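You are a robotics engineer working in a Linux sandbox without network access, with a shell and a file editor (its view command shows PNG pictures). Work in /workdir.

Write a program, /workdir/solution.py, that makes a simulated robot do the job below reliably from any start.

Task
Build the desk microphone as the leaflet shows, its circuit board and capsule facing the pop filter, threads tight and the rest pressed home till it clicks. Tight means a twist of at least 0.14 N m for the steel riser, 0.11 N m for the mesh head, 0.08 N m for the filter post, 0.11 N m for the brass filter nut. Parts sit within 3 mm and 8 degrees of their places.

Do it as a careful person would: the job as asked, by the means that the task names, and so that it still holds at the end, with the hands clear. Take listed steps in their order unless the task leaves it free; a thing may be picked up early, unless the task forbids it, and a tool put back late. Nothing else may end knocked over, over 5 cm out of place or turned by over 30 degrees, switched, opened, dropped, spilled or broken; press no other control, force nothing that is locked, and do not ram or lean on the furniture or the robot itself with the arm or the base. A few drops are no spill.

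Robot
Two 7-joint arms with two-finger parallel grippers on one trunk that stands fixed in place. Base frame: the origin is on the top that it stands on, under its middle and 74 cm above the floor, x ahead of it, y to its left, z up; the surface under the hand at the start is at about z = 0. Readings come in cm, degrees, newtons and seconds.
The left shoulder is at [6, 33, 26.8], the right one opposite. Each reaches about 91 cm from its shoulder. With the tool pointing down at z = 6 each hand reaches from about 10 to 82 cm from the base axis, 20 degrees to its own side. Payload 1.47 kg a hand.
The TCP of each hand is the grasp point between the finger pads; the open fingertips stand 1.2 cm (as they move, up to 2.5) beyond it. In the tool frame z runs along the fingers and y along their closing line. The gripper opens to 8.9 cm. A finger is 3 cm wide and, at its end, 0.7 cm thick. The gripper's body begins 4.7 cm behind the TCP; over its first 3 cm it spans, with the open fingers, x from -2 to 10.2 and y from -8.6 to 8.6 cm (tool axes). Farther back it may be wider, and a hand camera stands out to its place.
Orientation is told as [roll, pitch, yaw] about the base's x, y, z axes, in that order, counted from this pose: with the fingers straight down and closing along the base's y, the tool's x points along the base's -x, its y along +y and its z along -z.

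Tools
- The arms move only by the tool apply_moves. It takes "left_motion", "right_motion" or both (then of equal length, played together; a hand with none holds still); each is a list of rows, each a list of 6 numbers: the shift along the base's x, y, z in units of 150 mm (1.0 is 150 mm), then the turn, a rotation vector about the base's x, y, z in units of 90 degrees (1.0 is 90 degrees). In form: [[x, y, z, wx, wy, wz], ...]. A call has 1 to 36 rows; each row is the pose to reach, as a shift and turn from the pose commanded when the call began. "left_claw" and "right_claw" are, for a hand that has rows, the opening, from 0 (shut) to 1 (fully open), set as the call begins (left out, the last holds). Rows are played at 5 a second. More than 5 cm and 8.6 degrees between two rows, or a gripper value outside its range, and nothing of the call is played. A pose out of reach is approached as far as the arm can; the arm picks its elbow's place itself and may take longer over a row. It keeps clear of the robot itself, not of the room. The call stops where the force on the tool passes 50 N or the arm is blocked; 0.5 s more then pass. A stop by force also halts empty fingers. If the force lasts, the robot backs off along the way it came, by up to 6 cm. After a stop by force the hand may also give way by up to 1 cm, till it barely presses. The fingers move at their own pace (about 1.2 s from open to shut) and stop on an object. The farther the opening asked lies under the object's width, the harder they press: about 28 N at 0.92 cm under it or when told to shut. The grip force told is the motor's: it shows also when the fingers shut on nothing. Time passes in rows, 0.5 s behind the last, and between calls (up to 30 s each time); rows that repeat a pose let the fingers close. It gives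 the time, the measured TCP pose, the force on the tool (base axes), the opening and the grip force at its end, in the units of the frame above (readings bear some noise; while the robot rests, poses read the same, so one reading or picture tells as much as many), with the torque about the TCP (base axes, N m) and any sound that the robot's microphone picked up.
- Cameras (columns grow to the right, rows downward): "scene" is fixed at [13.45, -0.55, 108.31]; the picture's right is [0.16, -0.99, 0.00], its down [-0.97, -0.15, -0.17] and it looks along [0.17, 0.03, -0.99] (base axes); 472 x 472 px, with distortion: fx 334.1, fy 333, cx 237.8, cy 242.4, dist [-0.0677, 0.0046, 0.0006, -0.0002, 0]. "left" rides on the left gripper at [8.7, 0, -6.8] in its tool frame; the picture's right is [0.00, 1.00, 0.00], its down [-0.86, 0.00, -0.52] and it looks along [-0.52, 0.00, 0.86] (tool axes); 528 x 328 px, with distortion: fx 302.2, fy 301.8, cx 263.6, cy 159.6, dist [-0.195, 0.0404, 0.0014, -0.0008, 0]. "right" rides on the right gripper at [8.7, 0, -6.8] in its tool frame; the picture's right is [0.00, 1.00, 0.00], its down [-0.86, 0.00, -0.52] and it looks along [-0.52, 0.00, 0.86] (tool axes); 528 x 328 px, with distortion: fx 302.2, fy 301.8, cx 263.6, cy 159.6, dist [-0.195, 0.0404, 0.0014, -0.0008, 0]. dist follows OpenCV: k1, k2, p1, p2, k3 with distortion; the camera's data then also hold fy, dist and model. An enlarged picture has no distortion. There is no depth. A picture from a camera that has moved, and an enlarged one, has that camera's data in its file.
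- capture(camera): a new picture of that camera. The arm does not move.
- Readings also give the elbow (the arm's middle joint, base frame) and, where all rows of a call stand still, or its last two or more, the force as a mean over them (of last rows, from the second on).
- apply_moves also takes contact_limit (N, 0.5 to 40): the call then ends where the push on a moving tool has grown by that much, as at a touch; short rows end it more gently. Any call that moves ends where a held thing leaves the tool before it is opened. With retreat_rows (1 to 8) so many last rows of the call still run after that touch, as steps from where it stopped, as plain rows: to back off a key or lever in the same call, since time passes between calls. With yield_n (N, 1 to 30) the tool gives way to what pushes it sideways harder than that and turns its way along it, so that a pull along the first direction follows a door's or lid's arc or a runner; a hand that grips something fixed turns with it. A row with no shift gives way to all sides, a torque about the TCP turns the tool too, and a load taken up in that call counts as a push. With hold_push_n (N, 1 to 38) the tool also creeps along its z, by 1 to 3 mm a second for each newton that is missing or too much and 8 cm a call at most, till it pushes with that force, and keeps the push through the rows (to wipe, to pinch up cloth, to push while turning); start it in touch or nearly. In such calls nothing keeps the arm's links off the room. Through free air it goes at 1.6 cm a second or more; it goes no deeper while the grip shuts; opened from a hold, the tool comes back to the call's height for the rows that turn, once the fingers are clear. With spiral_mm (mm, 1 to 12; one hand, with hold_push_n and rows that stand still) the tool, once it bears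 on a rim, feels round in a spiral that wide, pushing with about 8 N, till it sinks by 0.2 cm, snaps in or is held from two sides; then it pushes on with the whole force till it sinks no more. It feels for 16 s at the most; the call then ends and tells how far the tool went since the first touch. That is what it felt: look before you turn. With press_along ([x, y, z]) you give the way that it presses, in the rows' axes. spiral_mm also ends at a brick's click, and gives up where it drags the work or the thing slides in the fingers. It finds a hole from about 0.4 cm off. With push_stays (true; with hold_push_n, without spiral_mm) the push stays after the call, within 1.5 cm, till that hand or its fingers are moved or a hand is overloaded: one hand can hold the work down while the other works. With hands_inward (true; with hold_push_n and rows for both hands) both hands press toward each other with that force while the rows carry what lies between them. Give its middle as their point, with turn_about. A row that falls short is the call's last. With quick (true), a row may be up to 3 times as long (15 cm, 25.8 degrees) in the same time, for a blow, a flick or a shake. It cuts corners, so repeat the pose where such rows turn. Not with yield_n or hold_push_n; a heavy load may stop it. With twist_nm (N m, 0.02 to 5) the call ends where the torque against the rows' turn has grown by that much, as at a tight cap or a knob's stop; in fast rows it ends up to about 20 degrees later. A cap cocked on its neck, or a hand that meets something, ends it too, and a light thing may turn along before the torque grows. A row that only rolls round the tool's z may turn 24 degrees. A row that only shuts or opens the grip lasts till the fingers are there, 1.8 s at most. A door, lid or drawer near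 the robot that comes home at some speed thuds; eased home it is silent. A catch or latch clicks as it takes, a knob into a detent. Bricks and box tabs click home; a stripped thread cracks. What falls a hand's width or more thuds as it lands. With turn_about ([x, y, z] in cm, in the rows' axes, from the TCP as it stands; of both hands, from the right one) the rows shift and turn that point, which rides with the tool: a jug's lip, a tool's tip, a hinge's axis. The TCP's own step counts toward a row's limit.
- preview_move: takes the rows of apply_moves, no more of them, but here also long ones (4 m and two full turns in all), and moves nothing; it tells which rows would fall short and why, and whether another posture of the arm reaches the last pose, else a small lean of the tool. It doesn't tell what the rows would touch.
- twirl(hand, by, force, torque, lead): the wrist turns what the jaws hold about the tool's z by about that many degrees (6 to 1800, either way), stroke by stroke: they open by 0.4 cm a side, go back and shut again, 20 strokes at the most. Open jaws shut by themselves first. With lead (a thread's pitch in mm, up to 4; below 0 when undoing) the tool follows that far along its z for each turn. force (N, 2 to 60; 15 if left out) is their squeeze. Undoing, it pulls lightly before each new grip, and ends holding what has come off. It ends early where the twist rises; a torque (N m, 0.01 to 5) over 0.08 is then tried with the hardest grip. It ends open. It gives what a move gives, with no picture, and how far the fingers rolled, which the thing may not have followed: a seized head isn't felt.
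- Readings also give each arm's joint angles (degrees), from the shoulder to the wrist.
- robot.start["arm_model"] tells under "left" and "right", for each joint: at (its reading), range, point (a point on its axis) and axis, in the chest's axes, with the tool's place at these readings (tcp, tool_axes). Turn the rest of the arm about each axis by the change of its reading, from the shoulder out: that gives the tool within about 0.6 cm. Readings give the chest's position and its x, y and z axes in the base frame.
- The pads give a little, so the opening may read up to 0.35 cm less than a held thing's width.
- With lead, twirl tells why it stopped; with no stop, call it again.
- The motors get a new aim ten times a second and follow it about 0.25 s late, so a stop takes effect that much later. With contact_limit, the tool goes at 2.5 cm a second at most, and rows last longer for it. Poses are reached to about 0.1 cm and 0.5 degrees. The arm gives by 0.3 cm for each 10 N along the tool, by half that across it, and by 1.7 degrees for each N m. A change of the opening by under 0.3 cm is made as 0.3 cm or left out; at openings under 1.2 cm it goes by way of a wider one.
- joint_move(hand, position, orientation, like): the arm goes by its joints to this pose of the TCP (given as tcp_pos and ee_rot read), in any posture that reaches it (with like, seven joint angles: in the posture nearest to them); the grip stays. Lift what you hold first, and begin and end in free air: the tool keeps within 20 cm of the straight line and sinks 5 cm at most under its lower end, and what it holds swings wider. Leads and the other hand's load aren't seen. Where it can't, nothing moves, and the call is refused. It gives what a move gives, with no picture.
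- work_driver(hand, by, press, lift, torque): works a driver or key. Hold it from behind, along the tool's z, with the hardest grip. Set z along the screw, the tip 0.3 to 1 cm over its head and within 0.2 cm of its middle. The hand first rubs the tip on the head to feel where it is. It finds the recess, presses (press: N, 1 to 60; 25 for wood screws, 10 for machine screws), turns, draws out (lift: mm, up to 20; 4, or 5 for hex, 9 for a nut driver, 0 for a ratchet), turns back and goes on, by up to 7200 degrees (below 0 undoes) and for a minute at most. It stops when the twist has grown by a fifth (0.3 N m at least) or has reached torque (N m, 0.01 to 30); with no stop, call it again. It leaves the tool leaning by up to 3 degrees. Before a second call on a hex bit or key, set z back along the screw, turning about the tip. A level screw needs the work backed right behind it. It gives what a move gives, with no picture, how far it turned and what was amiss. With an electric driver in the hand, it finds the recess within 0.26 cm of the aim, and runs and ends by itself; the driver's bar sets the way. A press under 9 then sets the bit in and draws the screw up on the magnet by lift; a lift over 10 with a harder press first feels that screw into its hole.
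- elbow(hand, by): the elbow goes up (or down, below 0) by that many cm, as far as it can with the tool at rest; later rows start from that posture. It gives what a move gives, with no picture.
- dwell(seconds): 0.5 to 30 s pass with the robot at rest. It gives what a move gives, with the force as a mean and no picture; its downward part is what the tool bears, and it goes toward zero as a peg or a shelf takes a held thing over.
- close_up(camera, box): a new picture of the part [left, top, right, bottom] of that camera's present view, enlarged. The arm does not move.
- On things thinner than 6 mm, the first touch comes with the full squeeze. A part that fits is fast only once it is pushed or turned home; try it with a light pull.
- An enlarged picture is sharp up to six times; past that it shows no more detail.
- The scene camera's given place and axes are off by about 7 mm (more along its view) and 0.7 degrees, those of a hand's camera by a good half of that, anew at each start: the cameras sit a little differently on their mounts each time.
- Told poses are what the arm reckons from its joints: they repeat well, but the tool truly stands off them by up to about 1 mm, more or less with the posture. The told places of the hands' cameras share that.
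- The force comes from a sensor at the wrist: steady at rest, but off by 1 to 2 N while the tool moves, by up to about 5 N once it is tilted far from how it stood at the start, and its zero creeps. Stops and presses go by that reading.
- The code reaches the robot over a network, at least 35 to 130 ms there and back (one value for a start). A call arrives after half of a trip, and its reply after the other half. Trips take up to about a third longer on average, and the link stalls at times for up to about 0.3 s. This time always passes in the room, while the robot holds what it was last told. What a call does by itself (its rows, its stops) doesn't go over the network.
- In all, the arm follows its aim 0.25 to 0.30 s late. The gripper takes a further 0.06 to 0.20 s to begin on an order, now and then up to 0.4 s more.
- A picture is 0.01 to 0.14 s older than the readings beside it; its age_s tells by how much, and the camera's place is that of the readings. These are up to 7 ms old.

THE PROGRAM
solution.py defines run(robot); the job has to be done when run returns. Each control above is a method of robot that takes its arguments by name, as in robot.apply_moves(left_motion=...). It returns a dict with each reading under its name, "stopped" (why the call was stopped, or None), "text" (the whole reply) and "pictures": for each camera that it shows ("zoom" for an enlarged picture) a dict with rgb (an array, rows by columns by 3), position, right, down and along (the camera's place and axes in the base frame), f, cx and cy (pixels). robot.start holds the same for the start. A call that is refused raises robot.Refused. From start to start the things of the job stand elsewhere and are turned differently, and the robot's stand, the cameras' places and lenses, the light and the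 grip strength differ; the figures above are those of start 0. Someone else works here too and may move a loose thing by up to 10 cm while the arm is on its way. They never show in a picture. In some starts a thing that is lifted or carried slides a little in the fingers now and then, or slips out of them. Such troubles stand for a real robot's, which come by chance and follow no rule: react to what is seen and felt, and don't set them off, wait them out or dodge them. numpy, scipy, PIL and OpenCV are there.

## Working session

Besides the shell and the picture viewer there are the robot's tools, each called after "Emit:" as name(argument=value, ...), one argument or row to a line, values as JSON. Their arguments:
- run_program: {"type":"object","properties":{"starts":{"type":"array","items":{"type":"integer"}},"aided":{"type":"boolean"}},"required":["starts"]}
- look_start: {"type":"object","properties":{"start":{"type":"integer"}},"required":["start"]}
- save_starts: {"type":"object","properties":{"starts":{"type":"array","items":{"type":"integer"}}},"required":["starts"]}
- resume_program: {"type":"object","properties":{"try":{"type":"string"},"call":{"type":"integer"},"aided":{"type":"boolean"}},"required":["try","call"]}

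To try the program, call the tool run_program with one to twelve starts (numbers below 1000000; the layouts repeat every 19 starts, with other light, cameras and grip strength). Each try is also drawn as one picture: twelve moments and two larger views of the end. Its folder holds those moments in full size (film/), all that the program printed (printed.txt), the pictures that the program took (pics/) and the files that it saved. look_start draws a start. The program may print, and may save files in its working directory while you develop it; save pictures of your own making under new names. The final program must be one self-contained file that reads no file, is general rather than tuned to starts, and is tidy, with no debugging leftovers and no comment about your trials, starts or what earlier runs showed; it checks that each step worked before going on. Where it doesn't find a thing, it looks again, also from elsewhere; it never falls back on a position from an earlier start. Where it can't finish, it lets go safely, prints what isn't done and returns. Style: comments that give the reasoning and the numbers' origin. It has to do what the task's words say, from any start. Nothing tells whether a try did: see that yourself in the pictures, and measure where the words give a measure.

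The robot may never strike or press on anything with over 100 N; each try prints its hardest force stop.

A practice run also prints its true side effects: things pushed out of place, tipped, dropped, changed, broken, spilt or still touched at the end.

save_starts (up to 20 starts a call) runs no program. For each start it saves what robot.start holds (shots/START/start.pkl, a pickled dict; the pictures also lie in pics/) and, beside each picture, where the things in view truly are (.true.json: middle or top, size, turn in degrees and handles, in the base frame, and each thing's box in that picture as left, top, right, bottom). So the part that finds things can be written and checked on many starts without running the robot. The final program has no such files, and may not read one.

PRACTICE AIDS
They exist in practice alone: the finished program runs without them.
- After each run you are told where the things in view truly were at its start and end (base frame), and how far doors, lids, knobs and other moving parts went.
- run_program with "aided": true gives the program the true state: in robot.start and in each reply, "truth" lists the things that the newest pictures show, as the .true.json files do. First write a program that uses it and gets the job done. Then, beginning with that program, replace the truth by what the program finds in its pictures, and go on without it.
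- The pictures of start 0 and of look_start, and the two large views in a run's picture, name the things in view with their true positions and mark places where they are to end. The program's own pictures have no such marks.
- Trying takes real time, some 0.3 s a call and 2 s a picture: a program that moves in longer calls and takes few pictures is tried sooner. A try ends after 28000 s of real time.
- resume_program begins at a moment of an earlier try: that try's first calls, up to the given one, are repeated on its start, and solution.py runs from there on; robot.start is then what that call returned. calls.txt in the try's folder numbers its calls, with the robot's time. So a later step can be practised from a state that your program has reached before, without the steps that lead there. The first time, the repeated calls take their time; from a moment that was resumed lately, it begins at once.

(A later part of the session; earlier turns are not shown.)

Emit:
run_program(
  starts=[1,2,3,8,14,16,17,9],
  aided=true,
)

```text
start 1: the program ran to its end; ended at 604 s after 381 calls; force stops 0; side effects: none; picture: runs/036_start1/film.png
truly, at the start (base frame, cm): cast microphone foot middle [42.6, 23.4, 1.4], turned 80.0 degrees; circuit board middle [40.4, 47.5, 2.0], turned 36.0 degrees; blue body sleeve middle [26.0, 57.3, 2.5], turned -3.0 degrees; red trim ring middle [53.2, 6.7, 0.3], turned -71.0 degrees; pop filter middle [43.4, 9.1, 3.9], turned 101.0 degrees; steel riser middle [48.3, 51.7, 1.1], turned 106.0 degrees; shock mount middle [30.0, 39.7, 1.3], turned -138.0 degrees; microphone frame middle [30.7, 4.3, 2.0], turned 83.0 degrees; copper capsule deck middle [27.4, 26.4, 1.4], turned 99.0 degrees; gold capsule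 middle [20.3, -5.8, 0.7], turned -163.0 degrees; mesh head middle [46.2, -14.7, 2.1], turned 142.0 degrees; filter post middle [36.9, -0.2, 7.2], turned -83.0 degrees; leaflet middle [67.8, 33.6, 13.3], turned -88.0 degrees
truly, at the end (base frame, cm): cast microphone foot middle [42.5, 23.4, 1.4], turned 81.0 degrees; circuit board middle [40.4, 47.5, 2.0], turned 36.0 degrees; blue body sleeve middle [26.0, 57.3, 2.5], turned -3.0 degrees; red trim ring middle [53.2, 6.7, 0.3], turned -71.0 degrees; pop filter middle [42.7, 29.5, 17.7], turned 83.0 degrees; steel riser middle [48.3, 51.7, 1.1], turned 106.0 degrees; shock mount middle [30.0, 39.7, 1.3], turned -138.0 degrees; microphone frame middle [30.7, 4.3, 2.0], turned 83.0 degrees; copper capsule deck middle [27.4, 26.4, 1.4], turned 99.0 degrees; gold capsule middle [20.3, -5.8, 0.7], turned -163.0 degrees; mesh head middle [46.2, -14.7, 2.1], turned 142.0 degrees; filter post middle [38.8, 29.9, 8.8], turned -2.0 degrees; brass filter nut middle [38.8, 29.9, 15.6], turned 151.0 degrees
truly, parts that move: solder station heat knob turns from 0 (shut) to 270 (open) degrees: 0 at the start, 0 to 0 on the way, 0 at the end

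start 2: the program ran to its end; ended at 591 s after 369 calls; force stops 0; side effects: none; picture: runs/036_start2/film.png
truly, at the start (base frame, cm): cast microphone foot middle [19.1, -13.2, 1.4], turned 15.0 degrees; circuit board middle [28.6, 7.8, 2.0], turned -63.0 degrees; blue body sleeve middle [33.1, 20.6, 2.5], turned 120.0 degrees; red trim ring middle [38.9, -48.4, 0.3], turned -51.0 degrees; pop filter middle [39.3, -0.6, 3.9], turned -100.0 degrees; shock mount middle [31.4, 30.9, 1.3], turned 39.0 degrees; microphone frame middle [43.4, -11.9, 2.0], turned -126.0 degrees; copper capsule deck middle [52.6, -7.0, 1.4], turned -47.0 degrees; gold capsule middle [22.7, -31.8, 0.7], turned 10.0 degrees; mesh head middle [34.4, -23.4, 2.1], turned -49.0 degrees; filter post middle [45.3, -20.3, 7.2], turned -53.0 degrees; brass filter nut middle [33.0, -13.7, 0.7], turned -132.0 degrees; solder station heat knob middle [58.0, -54.1, 2.8], turned to 0.0 degrees (shut 0.0, open 270.0); solder station middle [65.2, -60.2, 6.8], turned -100.0 degrees; leaflet middle [60.5, 20.1, 13.3], turned -86.0 degrees
truly, at the end (base frame, cm): cast microphone foot middle [19.2, -13.0, 1.4], turned 14.0 degrees; blue body sleeve middle [33.1, 20.6, 2.5], turned 120.0 degrees; red trim ring middle [38.9, -48.4, 0.3], turned -51.0 degrees; pop filter middle [24.9, -11.0, 17.7], turned 16.0 degrees; steel riser middle [20.8, 4.4, 1.1], turned -44.0 degrees; shock mount middle [31.4, 30.9, 1.3], turned 39.0 degrees; microphone frame middle [43.4, -11.9, 2.0], turned -126.0 degrees; copper capsule deck middle [52.6, -7.0, 1.4], turned -47.0 degrees; gold capsule middle [22.7, -31.8, 0.7], turned 10.0 degrees; mesh head middle [34.4, -23.4, 2.1], turned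 -49.0 degrees; filter post middle [23.8, -7.1, 8.8], turned -39.0 degrees; brass filter nut middle [23.8, -7.1, 15.6], turned -48.0 degrees
truly, parts that move: solder station heat knob turns from 0 (shut) to 270 (open) degrees: 0 at the start, 0 to 0 on the way, 0 at the end

start 3: the program ran to its end; ended at 593 s after 375 calls; force stops 0; side effects: none; picture: runs/036_start3/film.png
truly, at the start (base frame, cm): cast microphone foot middle [36.4, 3.0, 1.4], turned 11.0 degrees; circuit board middle [46.6, 22.0, 2.0], turned 3.0 degrees; blue body sleeve middle [40.7, 40.5, 2.5], turned 154.0 degrees; red trim ring middle [8.7, -5.5, 0.3], turned 137.0 degrees; pop filter middle [38.7, -19.4, 3.9], turned 115.0 degrees; steel riser middle [18.8, 11.3, 1.1], turned 11.0 degrees; shock mount middle [34.9, 29.5, 1.3], turned -44.0 degrees; microphone frame middle [20.8, -2.8, 2.0], turned 64.0 degrees; copper capsule deck middle [53.5, -4.2, 1.4], turned 50.0 degrees; gold capsule middle [39.6, -27.6, 0.7], turned 169.0 degrees; mesh head middle [61.8, -4.2, 2.1], turned 28.0 degrees; filter post middle [45.3, -9.3, 7.2], turned -94.0 degrees; brass filter nut middle [29.3, -10.9, 0.7], turned -114.0 degrees; leaflet middle [63.3, 29.1, 13.3], turned -96.0 degrees
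truly, at the end (base frame, cm): cast microphone foot middle [36.4, 3.1, 1.4], turned 11.0 degrees; circuit board middle [46.6, 22.0, 2.0], turned 3.0 degrees; blue body sleeve middle [40.7, 40.5, 2.5], turned 154.0 degrees; red trim ring middle [8.7, -5.5, 0.3], turned 137.0 degrees; pop filter middle [42.1, 5.0, 17.7], turned 13.0 degrees; steel riser middle [18.8, 11.3, 1.1], turned 11.0 degrees; shock mount middle [34.9, 29.5, 1.3], turned -44.0 degrees; microphone frame middle [20.8, -2.8, 2.0], turned 64.0 degrees; copper capsule deck middle [53.5, -4.2, 1.4], turned 50.0 degrees; gold capsule middle [39.6, -27.6, 0.7], turned 169.0 degrees; mesh head middle [61.8, -4.2, 2.1], turned 28.0 degrees; filter post middle [41.2, 8.8, 8.8], turned -82.0 degrees; brass filter nut middle [41.2, 8.8, 15.6], turned -127.0 degrees
truly, parts that move: solder station heat knob turns from 0 (shut) to 270 (open) degrees: 0 at the start, 0 to 0 on the way, 0 at the end

start 8: the program ran to its end; ended at 700 s after 473 calls; force stops 0; side effects: none; picture: runs/036_start8/film.png
truly, at the start (base frame, cm): cast microphone foot middle [36.5, 10.7, 1.4], turned -107.0 degrees; circuit board middle [50.3, 44.7, 2.0], turned 59.0 degrees; blue body sleeve middle [35.1, 25.7, 2.5], turned -94.0 degrees; red trim ring middle [25.1, 26.5, 0.3], turned 70.0 degrees; pop filter middle [61.4, -11.4, 3.9], turned -34.0 degrees; steel riser middle [45.2, 37.8, 1.1], turned 2.0 degrees; shock mount middle [49.3, 53.7, 1.3], turned 77.0 degrees; microphone frame middle [43.3, 29.1, 2.0], turned 177.0 degrees; copper capsule deck middle [49.8, 4.5, 1.4], turned -177.0 degrees; gold capsule middle [53.7, -19.7, 0.7], turned 62.0 degrees; mesh head middle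 [34.8, -2.7, 2.1], turned -2.0 degrees; filter post middle [51.2, -1.6, 7.2], turned -67.0 degrees; brass filter nut middle [24.3, 6.1, 0.7], turned 103.0 degrees; leaflet middle [67.3, 30.7, 13.3], turned -88.0 degrees
truly, at the end (base frame, cm): cast microphone foot middle [36.5, 10.7, 1.4], turned -107.0 degrees; circuit board middle [50.3, 44.7, 2.0], turned 59.0 degrees; blue body sleeve middle [35.1, 25.7, 2.5], turned -94.0 degrees; red trim ring middle [25.1, 26.5, 0.3], turned 70.0 degrees; pop filter middle [35.4, 4.7, 17.7], turned -106.0 degrees; steel riser middle [45.2, 37.8, 1.1], turned 2.0 degrees; shock mount middle [49.3, 53.7, 1.3], turned 77.0 degrees; microphone frame middle [43.3, 29.1, 2.0], turned 177.0 degrees; copper capsule deck middle [49.8, 4.5, 1.4], turned -177.0 degrees; gold capsule middle [53.7, -19.7, 0.7], turned 62.0 degrees; mesh head middle [34.8, -2.7, 2.1], turned -2.0 degrees; filter post middle [39.1, 3.7, 8.8], turned -84.0 degrees; brass filter nut middle [39.1, 3.7, 15.6], turned 169.0 degrees
truly, parts that move: solder station heat knob turns from 0 (shut) to 270 (open) degrees: 0 at the start, 0 to 0 on the way, 0 at the end

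start 14: the program ran to its end; ended at 611 s after 369 calls; force stops 0; side effects: none; picture: runs/036_start14/film.png
truly, at the start (base frame, cm): cast microphone foot middle [41.9, -0.4, 1.4], turned 175.0 degrees; circuit board middle [42.0, 10.5, 2.0], turned 28.0 degrees; blue body sleeve middle [22.9, 10.7, 2.5], turned -112.0 degrees; red trim ring middle [22.5, -34.4, 0.3], turned 178.0 degrees; pop filter middle [38.7, -20.0, 3.9], turned -164.0 degrees; steel riser middle [18.0, -2.3, 1.1], turned 83.0 degrees; shock mount middle [25.9, 41.7, 1.3], turned -147.0 degrees; microphone frame middle [45.1, 17.7, 2.0], turned -129.0 degrees; copper capsule deck middle [22.2, -12.5, 1.4], turned 18.0 degrees; gold capsule middle [49.1, -15.3, 0.7], turned -66.0 degrees; mesh head middle [27.0, -24.4, 2.1], turned -93.0 degrees; filter post middle [55.8, -2.0, 7.2], turned -113.0 degrees; brass filter nut middle [56.7, -27.7, 0.7], turned 164.0 degrees; leaflet middle [63.5, 25.3, 13.3], turned -88.0 degrees; solder station heat knob middle [63.0, -44.1, 2.8], turned to 0.0 degrees (shut 0.0, open 270.0)
truly, at the end (base frame, cm): cast microphone foot middle [41.8, -0.5, 1.4], turned 175.0 degrees; circuit board middle [42.0, 10.5, 2.0], turned 28.0 degrees; blue body sleeve middle [22.9, 10.7, 2.5], turned -112.0 degrees; red trim ring middle [22.5, -34.4, 0.3], turned 178.0 degrees; pop filter middle [35.7, -0.7, 17.7], turned 177.0 degrees; steel riser middle [18.0, -2.3, 1.1], turned 83.0 degrees; shock mount middle [25.9, 41.7, 1.3], turned -147.0 degrees; microphone frame middle [45.1, 17.7, 2.0], turned -129.0 degrees; copper capsule deck middle [22.2, -12.5, 1.4], turned 18.0 degrees; gold capsule middle [49.1, -15.3, 0.7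], turned -66.0 degrees; mesh head middle [27.0, -24.4, 2.1], turned -93.0 degrees; filter post middle [35.6, -4.6, 8.8], turned 62.0 degrees; brass filter nut middle [35.6, -4.6, 15.6], turned -116.0 degrees
truly, parts that move: solder station heat knob turns from 0 (shut) to 270 (open) degrees: 0 at the start, 0 to 0 on the way, 0 at the end

start 16: the program ran to its end; ended at 642 s after 386 calls; force stops 0; side effects: none; picture: runs/036_start16/film.png
truly, at the start (base frame, cm): cast microphone foot middle [31.4, -3.7, 1.4], turned -138.0 degrees; circuit board middle [23.9, 18.7, 2.0], turned 77.0 degrees; blue body sleeve middle [35.2, 20.5, 2.5], turned 84.0 degrees; red trim ring middle [25.2, -28.6, 0.3], turned -110.0 degrees; pop filter middle [48.7, -16.8, 3.9], turned 104.0 degrees; steel riser middle [48.4, 2.2, 1.1], turned -149.0 degrees; shock mount middle [41.6, 28.8, 1.3], turned -58.0 degrees; microphone frame middle [21.8, 33.6, 2.0], turned -26.0 degrees; copper capsule deck middle [33.0, -26.8, 1.4], turned 74.0 degrees; gold capsule middle [43.8, -26.1, 0.7], turned 94.0 degrees; mesh head middle [64.3, -8.8, 2.1], turned 75.0 degrees; filter post middle [55.1, -6.8, 7.2], turned -83.0 degrees; brass filter nut middle [28.9, -20.1, 0.7], turned -36.0 degrees; leaflet middle [67.9, 25.9, 13.3], turned -90.0 degrees; solder station heat knob middle [63.0, -44.1, 2.8], turned to 0.0 degrees (shut 0.0, open 270.0); solder station middle [70.2, -50.2, 6.8], turned -100.0 degrees
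truly, at the end (base frame, cm): cast microphone foot middle [31.4, -4.1, 1.4], turned -141.0 degrees; circuit board middle [23.9, 18.7, 2.0], turned 77.0 degrees; blue body sleeve middle [35.2, 20.5, 2.5], turned 84.0 degrees; red trim ring middle [25.2, -28.6, 0.3], turned -110.0 degrees; pop filter middle [27.1, -8.5, 17.7], turned -139.0 degrees; steel riser middle [48.4, 2.2, 1.1], turned -149.0 degrees; shock mount middle [41.6, 28.8, 1.3], turned -58.0 degrees; microphone frame middle [21.8, 33.6, 2.0], turned -26.0 degrees; copper capsule deck middle [33.0, -26.8, 1.4], turned 74.0 degrees; gold capsule middle [43.8, -26.1, 0.7], turned 94.0 degrees; mesh head middle [64.3, -8.8, 2.1], turned 75.0 degrees; filter post middle [29.7, -11.4, 8.8], turned -94.0 degrees; brass filter nut middle [29.7, -11.4, 15.6], turned -24.0 degrees
truly, parts that move: solder station heat knob turns from 0 (shut) to 270 (open) degrees: 0 at the start, 0 to 0 on the way, 0 at the end

start 17: the program ran to its end; ended at 602 s after 378 calls; force stops 0; side effects: none; picture: runs/036_start17/film.png
truly, at the start (base frame, cm): cast microphone foot middle [24.4, 9.2, 1.4], turned 3.0 degrees; circuit board middle [17.0, 24.1, 2.0], turned 0.0 degrees; blue body sleeve middle [9.2, 7.4, 2.5], turned -33.0 degrees; red trim ring middle [38.3, 6.3, 0.3], turned -65.0 degrees; pop filter middle [48.2, -23.1, 3.9], turned 130.0 degrees; steel riser middle [41.8, -0.1, 1.1], turned 174.0 degrees; shock mount middle [49.5, 33.2, 1.3], turned 142.0 degrees; microphone frame middle [38.1, 18.9, 2.0], turned -28.0 degrees; copper capsule deck middle [23.1, -2.7, 1.4], turned -21.0 degrees; gold capsule middle [31.3, -4.5, 0.7], turned 44.0 degrees; mesh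 head middle [8.9, -8.0, 2.1], turned -77.0 degrees; filter post middle [48.1, -6.3, 7.2], turned -122.0 degrees; brass filter nut middle [49.0, -40.5, 0.7], turned 136.0 degrees; leaflet middle [67.0, 16.5, 13.3], turned -93.0 degrees
truly, at the end (base frame, cm): cast microphone foot middle [24.5, 9.3, 1.4], turned 2.0 degrees; circuit board middle [17.0, 24.1, 2.0], turned 0.0 degrees; blue body sleeve middle [9.2, 7.4, 2.5], turned -33.0 degrees; red trim ring middle [38.3, 6.3, 0.3], turned -65.0 degrees; pop filter middle [30.6, 10.1, 17.7], turned 3.0 degrees; steel riser middle [41.8, -0.1, 1.1], turned 174.0 degrees; shock mount middle [49.5, 33.2, 1.3], turned 142.0 degrees; microphone frame middle [38.1, 18.9, 2.0], turned -28.0 degrees; copper capsule deck middle [23.1, -2.7, 1.4], turned -21.0 degrees; gold capsule middle [31.3, -4.5, 0.7], turned 44.0 degrees; mesh head middle [8.9, -8.0, 2.1], turned -77.0 degrees; filter post middle [30.3, 14.1, 8.8], turned -110.0 degrees; brass filter nut middle [30.3, 14.1, 15.6], turned -129.0 degrees
truly, parts that move: solder station heat knob turns from 0 (shut) to 270 (open) degrees: 0 at the start, 0 to 0 on the way, 0 at the end

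start 9: the program ran to its end; ended at 786 s after 457 calls; force stops 0; side effects: none; picture: runs/036_start9/film.png
truly, at the start (base frame, cm): cast microphone foot middle [17.3, -13.1, 1.4], turned -12.0 degrees; circuit board middle [32.5, 8.3, 2.0], turned -14.0 degrees; blue body sleeve middle [44.7, 40.3, 2.5], turned 61.0 degrees; red trim ring middle [21.7, -26.6, 0.3], turned -137.0 degrees; pop filter middle [24.4, -34.9, 3.9], turned -74.0 degrees; steel riser middle [45.6, -14.3, 1.1], turned 86.0 degrees; shock mount middle [18.6, 14.7, 1.3], turned 78.0 degrees; microphone frame middle [11.5, 0.6, 2.0], turned -86.0 degrees; copper capsule deck middle [11.4, -25.3, 1.4], turned 85.0 degrees; gold capsule middle [44.5, -32.2, 0.7], turned -129.0 degrees; mesh head middle [27.5, -46.9, 2.1], turned -44.0 degrees; filter post middle [41.9, -24.8, 7.2], turned -74.0 degrees; brass filter nut middle [30.5, -18.2, 0.7], turned -62.0 degrees; leaflet middle [63.2, 10.6, 13.3], turned -90.0 degrees; solder station heat knob middle [58.0, -54.1, 2.8], turned to 0.0 degrees (shut 0.0, open 270.0); solder station middle [65.2, -60.2, 6.8], turned -100.0 degrees
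truly, at the end (base frame, cm): cast microphone foot middle [17.3, -13.0, 1.4], turned -10.0 degrees; circuit board middle [32.5, 8.3, 2.0], turned -14.0 degrees; blue body sleeve middle [44.7, 40.3, 2.5], turned 61.0 degrees; red trim ring middle [21.7, -26.6, 0.3], turned -137.0 degrees; pop filter middle [23.4, -13.4, 17.7], turned -9.0 degrees; steel riser middle [45.6, -14.3, 1.1], turned 86.0 degrees; shock mount middle [18.6, 14.7, 1.3], turned 78.0 degrees; microphone frame middle [11.5, 0.6, 2.0], turned -86.0 degrees; copper capsule deck middle [11.4, -25.3, 1.4], turned 85.0 degrees; gold capsule middle [44.6, -32.2, 0.7], turned -118.0 degrees; mesh head middle [27.5, -46.9, 2.1], turned -44.0 degrees; filter post middle [23.9, -9.5, 8.8], turned -69.0 degrees; brass filter nut middle [23.9, -9.5, 15.6], turned -115.0 degrees
truly, parts that move: solder station heat knob turns from 0 (shut) to 270 (open) degrees: 0 at the start, 0 to 0 on the way, 0 at the end
```

```bash
cd /workdir; for s in 1 2 3 8 14 16 17 9; do echo "== $s"; grep -E '^##|FINAL' runs/036_start$s/log.txt | cut -c1-260; done
```

```text
== 1
[381 604s] FINAL riser [30.8 -0.3 -3. ] t90; mount [16.  15.9 -5.6] t0; frame [-18.8   9.7  -8.6] t90 y2; board [25.4  6.8 -9.8] t0 y-45; sleeve [32.8 22.6 -9.3] t0; deck [  2.5  16.4 -13.9] t0; capsule [-30.4  18.4 -17.1] t99 y-64; ring [-12.9 -12.2 -14.6] t0
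== 2
[369 591s] FINAL riser [ 7.7 17.5 -3. ] t90; mount [24.4 40.6 -5.6] t0; frame [25.6 -3.8 -8.6] t90 y40; board [16.1 18.9 -9.8] t0 y-77; sleeve [23.5 30.2 -9.3] t0; deck [ 35.8  -1.3 -13.9] t0; capsule [  0.7 -18.1 -17.1] t99 y-4; ring [ 12.5 -38.1 -14.6] t0; h
== 3
[375 593s] FINAL riser [-13.8  12.4  -3. ] t90; mount [ 5.5 27.2 -5.6] t0; frame [-14.5  -1.8  -8.6] t90 y53; board [15.5 17.6 -9.8] t0 y-8; sleeve [13.3 36.9 -9.3] t0; deck [ 17.3  -9.4 -13.9] t0; capsule [ -0.8 -29.7 -17.1] t99 y-22; ring [-26.9  -2.2 -14.6]
== 8
[473 700s] FINAL riser [-26.6   1.4  -3. ] t90; mount [-43.    0.7  -5.6] t0; frame [-17.7   2.1  -8.6] t90 y-76; board [-34.6   4.3  -9.8] t0 y-14; sleeve [-12.   -4.7  -9.3] t0; deck [  3.9  15.5 -13.9] t0; capsule [ 25.9  26.3 -17.1] t99 y-11; ring [ -9.9 -
== 14
[369 611s] FINAL riser [25.5  4.9 -3. ] t90; mount [ 21.4 -39.7  -5.6] t0; frame [  0.2 -17.4  -8.6] t90 y56; board [  2.7 -10.   -9.8] t0 y33; sleeve [21.7 -8.5 -9.3] t0; deck [ 20.4  14.7 -13.9] t0; capsule [ -6.7  15.1 -17.1] t99 y-61; ring [ 18.2  36.5 -14
== 16
[386 642s] FINAL riser [-15.3   6.8  -3. ] t90; mount [-26.7 -18.1  -5.6] t0; frame [-14.4 -34.3  -8.6] t90 y-65; board [ -6.6 -21.4  -9.8] t0 y38; sleeve [-16.5 -15.7  -9.3] t0; deck [ 14.9  19.6 -13.9] t0; capsule [  6.1  25.9 -17.1] t99 y55; ring [ 22.1  16
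== 17
[378 602s] FINAL riser [18.9 -9.  -3. ] t90; mount [27.7 24.  -5.6] t0; frame [15.8 10.1 -8.6] t90 y-30; board [-5.1 16.1 -9.8] t0 y-2; sleeve [-13.5  -0.4  -9.3] t0; deck [  0.1 -10.9 -13.9] t0; capsule [  8.2 -13.  -17.1] t99 y42; ring [ 15.6  -2.5 -14.6] t0
== 9
[457 786s] FINAL riser [30.   4.6 -3. ] t90; mount [-1.6 28.5 -5.6] t0; frame [-6.2 13.4 -8.6] t90 y-76; board [13.2 24.6 -9.8] t0 y-4; sleeve [19.6 58.2 -9.3] t0; deck [ -1.8 -12.1 -13.9] t0; capsule [ 32.1 -13.2 -17.1] t99 y72; ring [  8.6 -11.6 -14.6] t0; h
```

```bash
cd /workdir; cat src/j_bench.py src/l_work.py src/n_run.py
```

```text
# ======================================================================================
# The bench: what is known to stand where, and the looking that keeps this true.
# ======================================================================================
LEAST_MERIT = 0.65      # see recognise: a true reading scores 0.75 or more,
SURE_MERIT = 1.1        # and a false one less than this

# Camera places, and the tool's yaw and pitch, for the left hand; the right one mirrors them. At a pitch of 31
# the camera looks straight down. The first looks back along the leaflet's slope; the first three together
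# show all of the bench; the others show it again with the fingers elsewhere.
LOOKOUTS = [((70, 22, 46), 180, 10), ((42, 48, 56), 180, 31), ((24, 20, 56), 0, 31), ((44, 4, 48), 180, 31),
            ((30, 52, 48), 0, 31), ((56, 42, 48), 180, 31), ((20, 4, 48), 0, 31), ((62, 12, 52), 180, 31)]


def thickness(mask):
    """For each pixel of a mask, its distance from the mask's border."""
    return cv2.distanceTransform(mask.astype(np.uint8), cv2.DIST_L2, 5)


def patches_of(mask):
    count, labels = cv2.connectedComponents(mask.astype(np.uint8))
    areas = np.bincount(labels.ravel())
    return (labels == k for k in range(1, count) if areas[k] > 20)


class Bench:
    def __init__(self, robot):
        self.hands = [Hand(robot, side) for side in ('left', 'right')]
        self.foot = Part('foot')
        self.loose = [Part(name) for name in ORDER[1:]]
        self.seats = {}         # the parts that are built in, with their poses in the foot's axes
        self.clutter = Clutter()

    def unheld(self, parts):
        return [part for part in parts if not any(hand.load and hand.load.part is part for hand in self.hands)]

    def standing(self):
        return [part for part in self.unheld([self.foot] + self.loose) if part.T is not None]

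    def missing(self):
        return [part for part in [self.foot] + self.loose if part.T is None and part.last_seen is not None]

    def foot_yaw(self):
        return heading(self.foot.T[:3, 0])

    def built_in(self, part):
        self.loose.remove(part)
        self.seats[part] = pose([*STEPS[part.name].xy, STEPS[part.name].home])
        self.foot.solids = self.foot.solids + moved(part.solids, self.seats[part])

    def things(self, hand, without=()):
        """What this hand has to keep clear of while the other one is parked."""
        places = [(part, part.T) for part in self.standing()]
        places += [(part, self.foot.T @ seat) for part, seat in self.seats.items() if self.foot.T is not None]
        found = [balls(apply(T, part.cloud), 0.15) for part, T in places if part not in without]
        for each in self.hands:
            base = each.chain.shoulder * [1, 1, 0]      # the robot keeps 7 cm from an arm's flange, 6 from its column
            found += [balls([base], 7.0), rod(base, each.chain.shoulder, 6.0)]
            if each is not hand:
                joints = each.chain.forward(each.rest[1])[0]
                found += [rod(joints[1], joints[3], 8), rod(joints[3], joints[6], 8)]
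        return np.vstack(found + [MAST, self.clutter.balls])

    # ---- moves of an empty hand
    def withdraw(self, hand):
        if hand.height < HIGH - 1:
            ways = ways_up(hand.chain, hand.q, hand.T, hand_shape(hand.opening, hand.load), self.things(hand))
            straight = way(hand.T, shifted(hand.T, Z * (HIGH - hand.height)))
            hand.follow(next((poses for poses, _ in ways if hand.can_follow(poses)), straight))

    def park(self, hand):
        if not hand.parked:
            self.withdraw(hand)
            hand.jump(*hand.rest)
            hand.parked = True

    def ready(self, hand):
        """Parks the other hand, and lifts this one to where it may swing."""
        for other in self.hands:
            if other is not hand:
                self.park(other)
        self.withdraw(hand)
        if hand.opening < FULL_OPENING - 0.5:
            hand.jaws(FULL_OPENING)     # out of the camera's way

    # ---- looking
    def survey(self):
        """Both cameras are calibrated and look the whole bench over."""
        for hand in self.hands:
            hand.rise(max(0, HIGH + 4 - hand.height))
        for hand in self.hands:
            calibrated = False
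            for lookout in LOOKOUTS[:3]:
                if self.go_to_lookout(hand, *lookout):
                    calibrated = calibrated or hand.calibrate()
                    self.look(hand)

    def search(self):
        """Looks for what is missing, first near where it was last seen, then everywhere and more closely."""
        for eager in (False, True):
            left = [(hand, *lookout) for hand in self.hands for lookout in (LOOKOUTS if eager else LOOKOUTS[1:4])]
            while left and self.missing():
                near = self.missing()[0].last_seen
                left.sort(key=lambda item: np.linalg.norm((np.multiply(item[1], [1, item[0].outward, 1]) - near)[:2]))
                hand = left[0][0]
                if self.go_to_lookout(*left.pop(0)):
                    self.look(hand, eager)
        for part in self.missing():
            part.last_seen = None

    def go_to_lookout(self, hand, place, yaw, pitch):
        """Returns whether the hand got there."""
        R = tool_axes(yaw, pitch)
        T = pose(np.multiply(place, [1, hand.outward, 1]) - R @ TOLD_MOUNT[:3, 3], R)
        self.ready(hand)
        with suppress(Setback):
            hand.jump(T, hand.postures(T)[0])
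        return alike(hand.T, T, 1.5, 5)

    def look(self, hand, eager=False):
        """Checks the known parts in a wide picture, and examines whatever else stands on the bench."""
        view = hand.view()
        scale = view.scale(view.at_height(view.centre, 0))
        colours = Colours(view, hand.cast, scale)
        for part in self.standing():
            core = thickness(view.cover(part.solids, part.T)) > 0.45 * scale
            if core.any() and view.shows(view.project(apply(part.T, part.corners))).mean() > 0.7:
                bare = colours.bench[core].mean()       # polished steel may mirror the bench, so look closer
                if bare > 0.15 and not self.confirm(hand, part, [part]) and (bare > 0.6 or part.name in HUES):
                    part.lose()
        examined = np.zeros_like(view.blocked)
        while True:
            known = np.any([view.cover(part.solids, part.T, 0.6 * scale) for part in self.standing()] + [0 * examined], 0)
            blob, parts = self.next_blob(view, colours, scale, known, examined, eager)
            if blob is None:
                break
            rows, columns = np.nonzero(blob)
            low, high = np.array([columns.min(), rows.min()]), np.array([columns.max(), rows.max()])
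            outline = [view.at_height(pixel, 0) for pixel in (low, high, (low[0], high[1]), (high[0], low[1]))]
            spread = np.clip(max(high - low) / scale / 2 - 1.5, 1.0, 4.0)
            found = self.identify(hand, parts, outline, view.at_height((low + high) / 2, 0), spread)
            taken = view.cover(found.solids, found.T, 1.2 * scale) if found else blob
            examined |= taken if (taken & blob & ~examined).any() else blob
        # Small patches amid the bench are parts and their shadows; they hide no clutter.
        free = colours.bench | known
        for patch in patches_of(~free & ~view.blocked):
            if patch.sum() < 60 * scale ** 2 and not (patch[[0, -1]].any() or patch[:, [0, -1]].any()):
                free |= patch
        self.clutter.carve(view, thickness(free | view.blocked) > 0.4 * scale,
                           thickness(~(colours.pale | view.blocked)) > 3.5 * scale)     # its drawings are narrower

    def next_blob(self, view, colours, scale, known, examined, eager):
        """The unexplained patch that is most likely a part, and the parts that it could be."""
        unknown = ~(colours.bench | view.blocked | known)
        core = thickness(unknown) > 3.6 * scale        # only the foot is thicker than 7 cm
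        best = 0.25 if eager else 0.75, None, None
        if self.foot.T is None:
            for patch in patches_of(core & ~examined):
                if 12 < patch.sum() / scale ** 2 < 120 and self.in_reach(view, patch):
                    return thickness(~patch) < 3.6 * scale, [self.foot]
        whole = thickness(np.pad(~view.blocked, 1))[1:-1, 1:-1] > 2
        for patch in patches_of(unknown & ~examined & (thickness(~core) > 4.2 * scale)):
            if 1.2 < patch.sum() / scale ** 2 < 110 and (colours.evidence[patch] > 0.9).sum() > 0.3 * scale ** 2 \
                    and (eager or whole[patch].all()) and self.in_reach(view, patch):
                around = thickness(~patch)
                alone = (colours.bench | known)[(around > 0.3 * scale) & (around < 1.0 * scale)].mean()
                best = max(best, (alone, patch, self.unheld(self.loose)), key=lambda item: item[0])
        return best[1:] if best[2] else (None, None)

    def in_reach(self, view, patch):
        p = view.at_height(np.argwhere(patch).mean(0)[::-1], 0)
        return 0 < p[0] < 76 and abs(p[1]) < 72 and all(np.linalg.norm((p - hand.chain.shoulder)[:2]) > 7 for hand in self.hands)

    def identify(self, hand, parts, outline, at, spread, expected=None):
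        """Which of the parts stands within this outline, going by an enlarged picture; its pose is noted."""
        view = hand.view(outline, 1.8)
        for other in self.standing():
            if other is not expected:
                view.blocked |= view.cover(other.solids, other.T, 0.15 * view.scale(at))
        for merit, part, T in recognise(parts, view, hand.cast, at, spread, expected):
            if merit > LEAST_MERIT and (part.T is None or part is expected or merit > min(part.merit - 0.1, SURE_MERIT)):
                part.T, part.merit = T, merit
                return part
        return None

    def confirm(self, hand, part, rivals):
        """Measures a known part anew. Returns whether it is still there, and isn't one of its rivals after all."""
        eye, centre = hand.T @ hand.mount[:, 3], part.centre()
        at = centre + (centre - eye[:3]) * centre[2] / (eye[2] - centre[2])     # the bench right behind it
        return self.identify(hand, rivals, apply(part.T, part.corners), at, 1.2, part) is part

    def check(self, hand):
        """Looks whether everything still stands as it did when the move under way was planned."""
        before = [(part, part.centre()) for part in self.standing()]
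        self.look(hand)
        for part, centre in before:
            if part.T is None or np.linalg.norm(part.centre() - centre) > 1.2:
                raise Moved(f'the {part.name} has been moved')


# ======================================================================================
# Taking, carrying and putting down.
# ======================================================================================
def take(bench, plan):
    try:
        grasp(bench, plan)
    except Setback as setback:
        if not isinstance(setback, Moved):
            plan.part.shunned.append((plan.hand, plan.grip.T))      # the next attempt takes another grip
        raise


def grasp(bench, plan):
    """Goes down to the part, looking at it from high and from close by, and shuts the jaws on it."""
    part, hand = plan.part, plan.hand
    bench.ready(hand)
    hand.jump(plan.descent[0], plan.q)
    there = plan.descent[1:] + plan.approach
    if not (hand.can_follow(there) and any(hand.can_follow(there + poses + goal[1:]) for poses, goal in plan.onward)):
        raise Setback(f"the {hand.side} arm can't take the {part.name} that way")
    bench.check(hand)
    hand.follow(plan.descent[1:] + plan.descent[-1:], plan.opening)
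    bench.check(hand)
    if not bench.confirm(hand, part, bench.loose):
        part.lose()
        raise Moved(f"the {part.name} isn't where it was")
    grip = min(plan.grips(part), key=lambda grip: sum(apart(grip.T, plan.grip.T) / np.array([1, 10])), default=None)
    if grip is None or not alike(grip.T, plan.grip.T, 1.5, 15) or abs(grip.width - plan.grip.width) > 0.4:
        raise Moved(f'the {part.name} lies otherwise than it seemed')
    over = shifted(grip.T, plan.back)
    if not is_clear([over] + way(over, grip.T), hand_shape(hand.opening), bench.things(hand, [part]), -0.15):
        raise Setback(f'the {part.name} is too close to something')
    hand.follow(through(hand.T, over))
    if hand.go(grip.T, step=0.5, contact_limit=5) and not alike(hand.T, grip.T, 0.3, 3):
        hand.go(over)
        raise Setback(f'the hand met something on its way to the {part.name}')
    G = inv(hand.T) @ part.T
    G[1, 3] = (inv(grip.T) @ part.T)[1, 3]      # the jaws centre it
    hand.jaws(0)
    if not -0.45 < hand.opening - grip.width < 0.25:    # the pads give a little
        hand.jaws(plan.opening)
        hand.go(over)
        raise Setback(f'the jaws missed the {part.name}')
    hand.load = Load(part, G, hand.opening, grip.R)


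def carry(bench, hand, goals):
    """Brings the held part to the first of the goals that it can, and returns that goal."""
    for poses, goal in carry_ways(bench, hand, hand.q, hand.T, hand.load, goals(bench, hand, hand.load)):
        if hand.can_follow(poses + goal[1:]):
            hand.follow(poses + poses[-1:])
            return goal
    raise NoWay(f'there is no way to carry the {hand.load.part.name}')


def let_go(hand, load, slack):
    """Opens the jaws and lifts them off the part."""
    hand.load = None
    top = apply(hand.T @ load.G, load.part.corners)[:, 2].max() + 0.5       # the fingers may have slid down it
    hand.jaws(load.width + slack)
    hand.rise(top + 1 - headroom(hand.T, hand_shape(hand.opening)), step=1.0)


def lower(hand, by):
    """Lowers the held part, by so much at most, till what is under it is felt."""
    zero, lowest = hand.force, shifted(hand.T, -by * Z)
    for _ in range(3):      # the sensor's noise may end the way down early
        if not hand.go(lowest, step=0.12, contact_limit=2.5) or (hand.force - zero)[2] > 1.5:
            break
    hand.ease(zero)


def put_down(bench, hand):
    """Sets the held part onto a free spot; if it hasn't been lifted yet and can't be, it stays where it is."""
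    part = hand.load.part
    try:
        goal = carry(bench, hand, bench_goals)[-1]
    except NoWay:
        if not alike(hand.T @ hand.load.G, part.T, 0.3, 5):
            raise
        part.shunned.append((hand, hand.T))
    else:
        lower(hand, hand.height - goal[2, 3] + 0.8)
        part.T, part.merit, part.shunned = goal @ hand.load.G, 0.0, []
        if all(abs(part.T[2, 2] - rest[2, 2]) > 0.03 for rest in part.rests):
            part.lose()     # it will tip over into one of its rests
    let_go(hand, hand.load, 1.6)


# ======================================================================================
# The job.
# ======================================================================================
def hindrances(bench, part):
    """The part itself, and then the parts near it or near its seat, the nearest first."""
    places = np.array([part.centre(), apply(bench.foot.T, [*STEPS[part.name].xy, 0])])
    spans = {other: cdist([other.centre()], places).min() - other.height for other in bench.loose if other.T is not None}
    return sorted((other for other in spans if spans[other] < 18), key=lambda other: (other is not part, spans[other]))


def set_aside(bench, part):
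    """Puts a part down on a free spot, upright if it can be turned on the way. Returns whether there is a way to."""
    for grips in (next_grips, shifting_grips):
        plan = plan_taking(bench, part, grips, bench_goals)
        if plan:
            take(bench, plan)
            put_down(bench, plan.hand)
            return True
    return False


def advance(bench, part, cleared):
    """Does the next thing that the part needs: it is built in, or turned upright, or room is made for that."""
    ready = part.tilt() < 5
    plan = plan_taking(bench, part, next_grips, seat_goals if ready else bench_goals)
    if plan:
        take(bench, plan)
        return (build_in if ready else put_down)(bench, plan.hand)
    for other in hindrances(bench, part):
        if other not in cleared and set_aside(bench, other):
            return cleared.add(other)
    raise GiveUp(f'there is no way to take the {part.name}')


def shut_in(bench):
    """The parts that the growing microphone would leave no room to take."""
    later, found = copy.copy(bench), []
    later.foot, later.loose, later.seats = copy.copy(bench.foot), list(bench.loose), {}
    for part in bench.loose:
        if part.T is not None and later.seats and np.linalg.norm(part.centre() - bench.foot.centre()) < 22 \
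                and not plan_taking(later, part, next_grips, bench_goals):
            found.append(part)
        later.built_in(part)
    return found


def attempt(bench, part, action):
    """Does something with a part, from a known state: the hands empty, and the part and the foot in sight."""
    try:
        for hand in bench.hands:
            if hand.load:
                put_down(bench, hand)
        bench.search()
        for needed in (bench.foot, part):
            if needed.T is None:
                raise GiveUp(f"the {needed.name} can't be found")
        action()
        return True
    except Setback as setback:
        print(f'Setback: {setback}.')
        return False


def work_on(bench, part):
    cleared = set()
    for _ in range(16):
        attempt(bench, part, lambda: advance(bench, part, cleared))
        if part in bench.seats:
            return
    raise GiveUp(f'the {part.name} could not be built in')


def leave(bench):
    """Sets down whatever is still held, and takes both hands away."""
    for hand in bench.hands:
        with suppress(Setback):
            if hand.load:
                lower(hand, hand.height)
                let_go(hand, hand.load, 1.6)
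        with suppress(Setback):
            bench.park(hand)


def run(robot):
    bench = Bench(robot)
    try:
        bench.survey()
        bench.search()
        for part in shut_in(bench) if bench.foot.T is not None else ():
            any(attempt(bench, part, lambda: set_aside(bench, part)) for _ in range(4))
        for part in list(bench.loose):
            work_on(bench, part)
    except (GiveUp, Setback) as reason:
        print(f'Not done: {reason}.')
    leave(bench)
```

```bash
cd /workdir; for s in 1 2 3 8 14 16 17 9; do echo "== $s"; grep -E '##' runs/036_start$s/log.txt | cut -c1-160;  grep FINAL runs/036_start$s/log.txt | sed 's/.*post/post/'; done
```

```text
== 1
[126 204s] ## post turned 1126 twist 0.17
[160 251s] ## seated filter 0.68
[326 519s] ## seated filter 0.43
[353 564s] ## seated filter 0.37
[374 594s] ## nut turned 2210 twist 0.23
[378 598s] ## seated filter 0.44
post [-0.1  0.1  0. ] t0; filter [0.2 0.1 0.1] t0 y2; nut [-0.1  0.1  0. ] t0
== 2
[117 189s] ## post turned 1106 twist 0.19
[150 241s] ## seated filter 0.59
[318 511s] ## seated filter 0.63
[341 552s] ## seated filter 0.46
[362 581s] ## nut turned 2197 twist 0.16
[366 585s] ## seated filter 0.63
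post [-0. -0.  0.] t0; filter [ 0.1 -0.1  0.1] t0 y2; nut [-0. -0.  0.] t0
== 3
[122 195s] ## post turned 1124 twist 0.17
[156 251s] ## seated filter 0.61
[322 512s] ## seated filter 0.59
[352 561s] ## seated filter 0.5
[368 584s] ## nut turned 2184 twist 0.16
[372 587s] ## seated filter 0.54
post [-0.1  0.1  0. ] t0; filter [0.1 0.1 0.1] t0 y2; nut [-0.1  0.1  0. ] t0
== 8
[120 190s] ## post turned 1127 twist 0.16
[151 237s] ## seated filter 0.7
[166 256s] ## Setback: the jaws missed the nut.
[176 270s] ## Setback: the nut has been moved.
[409 610s] ## seated filter 0.58
[443 660s] ## seated filter 0.66
[466 690s] ## nut turned 2190 twist 0.17
[470 694s] ## seated filter 0.52
post [ 0.  -0.1  0. ] t0; filter [0.2 0.  0.1] t0 y1; nut [ 0.  -0.1  0. ] t0
== 14
[118 203s] ## post turned 1117 twist 0.19
[148 246s] ## seated filter 0.68
[313 520s] ## seated filter 0.49
[341 571s] ## seated filter 0.51
[362 601s] ## nut turned 2212 twist 0.17
[366 605s] ## seated filter 0.54
post [-0.1  0.  -0. ] t0; filter [0.2 0.  0.1] t0 y2; nut [-0.1  0.  -0. ] t0
== 16
[110 183s] ## post turned 1086 twist 0.2
[161 265s] ## seated filter 0.62
[327 551s] ## seated filter 0.4
[356 599s] ## seated filter 0.43
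[379 631s] ## nut turned 2213 twist 0.16
[383 635s] ## seated filter 0.58
post [ 0. -0.  0.] t0; filter [0.2 0.  0.1] t0 y2; nut [ 0. -0.  0.] t0
== 17
[122 190s] ## post turned 1096 twist 0.19
[153 236s] ## seated filter 0.6
[320 514s] ## seated filter 0.56
[344 556s] ## seated filter 0.51
[371 591s] ## nut turned 2209 twist 0.17
[375 595s] ## seated filter 0.53
post [ 0.1 -0.   0. ] t0; filter [ 0.2 -0.1  0.1] t0 y1; nut [ 0.1 -0.   0. ] t0
== 9
[184 349s] ## post turned 1128 twist 0.18
[193 357s] ## Setback: the deck has been moved.
[240 437s] ## seated filter 0.63
[405 702s] ## seated filter 0.57
[432 749s] ## seated filter 0.51
[450 775s] ## nut turned 2190 twist 0.18
[454 779s] ## seated filter 0.42
post [-0. -0.  0.] t0; filter [ 0.2 -0.   0.1] t0 y1; nut [-0. -0.  0.] t0
```

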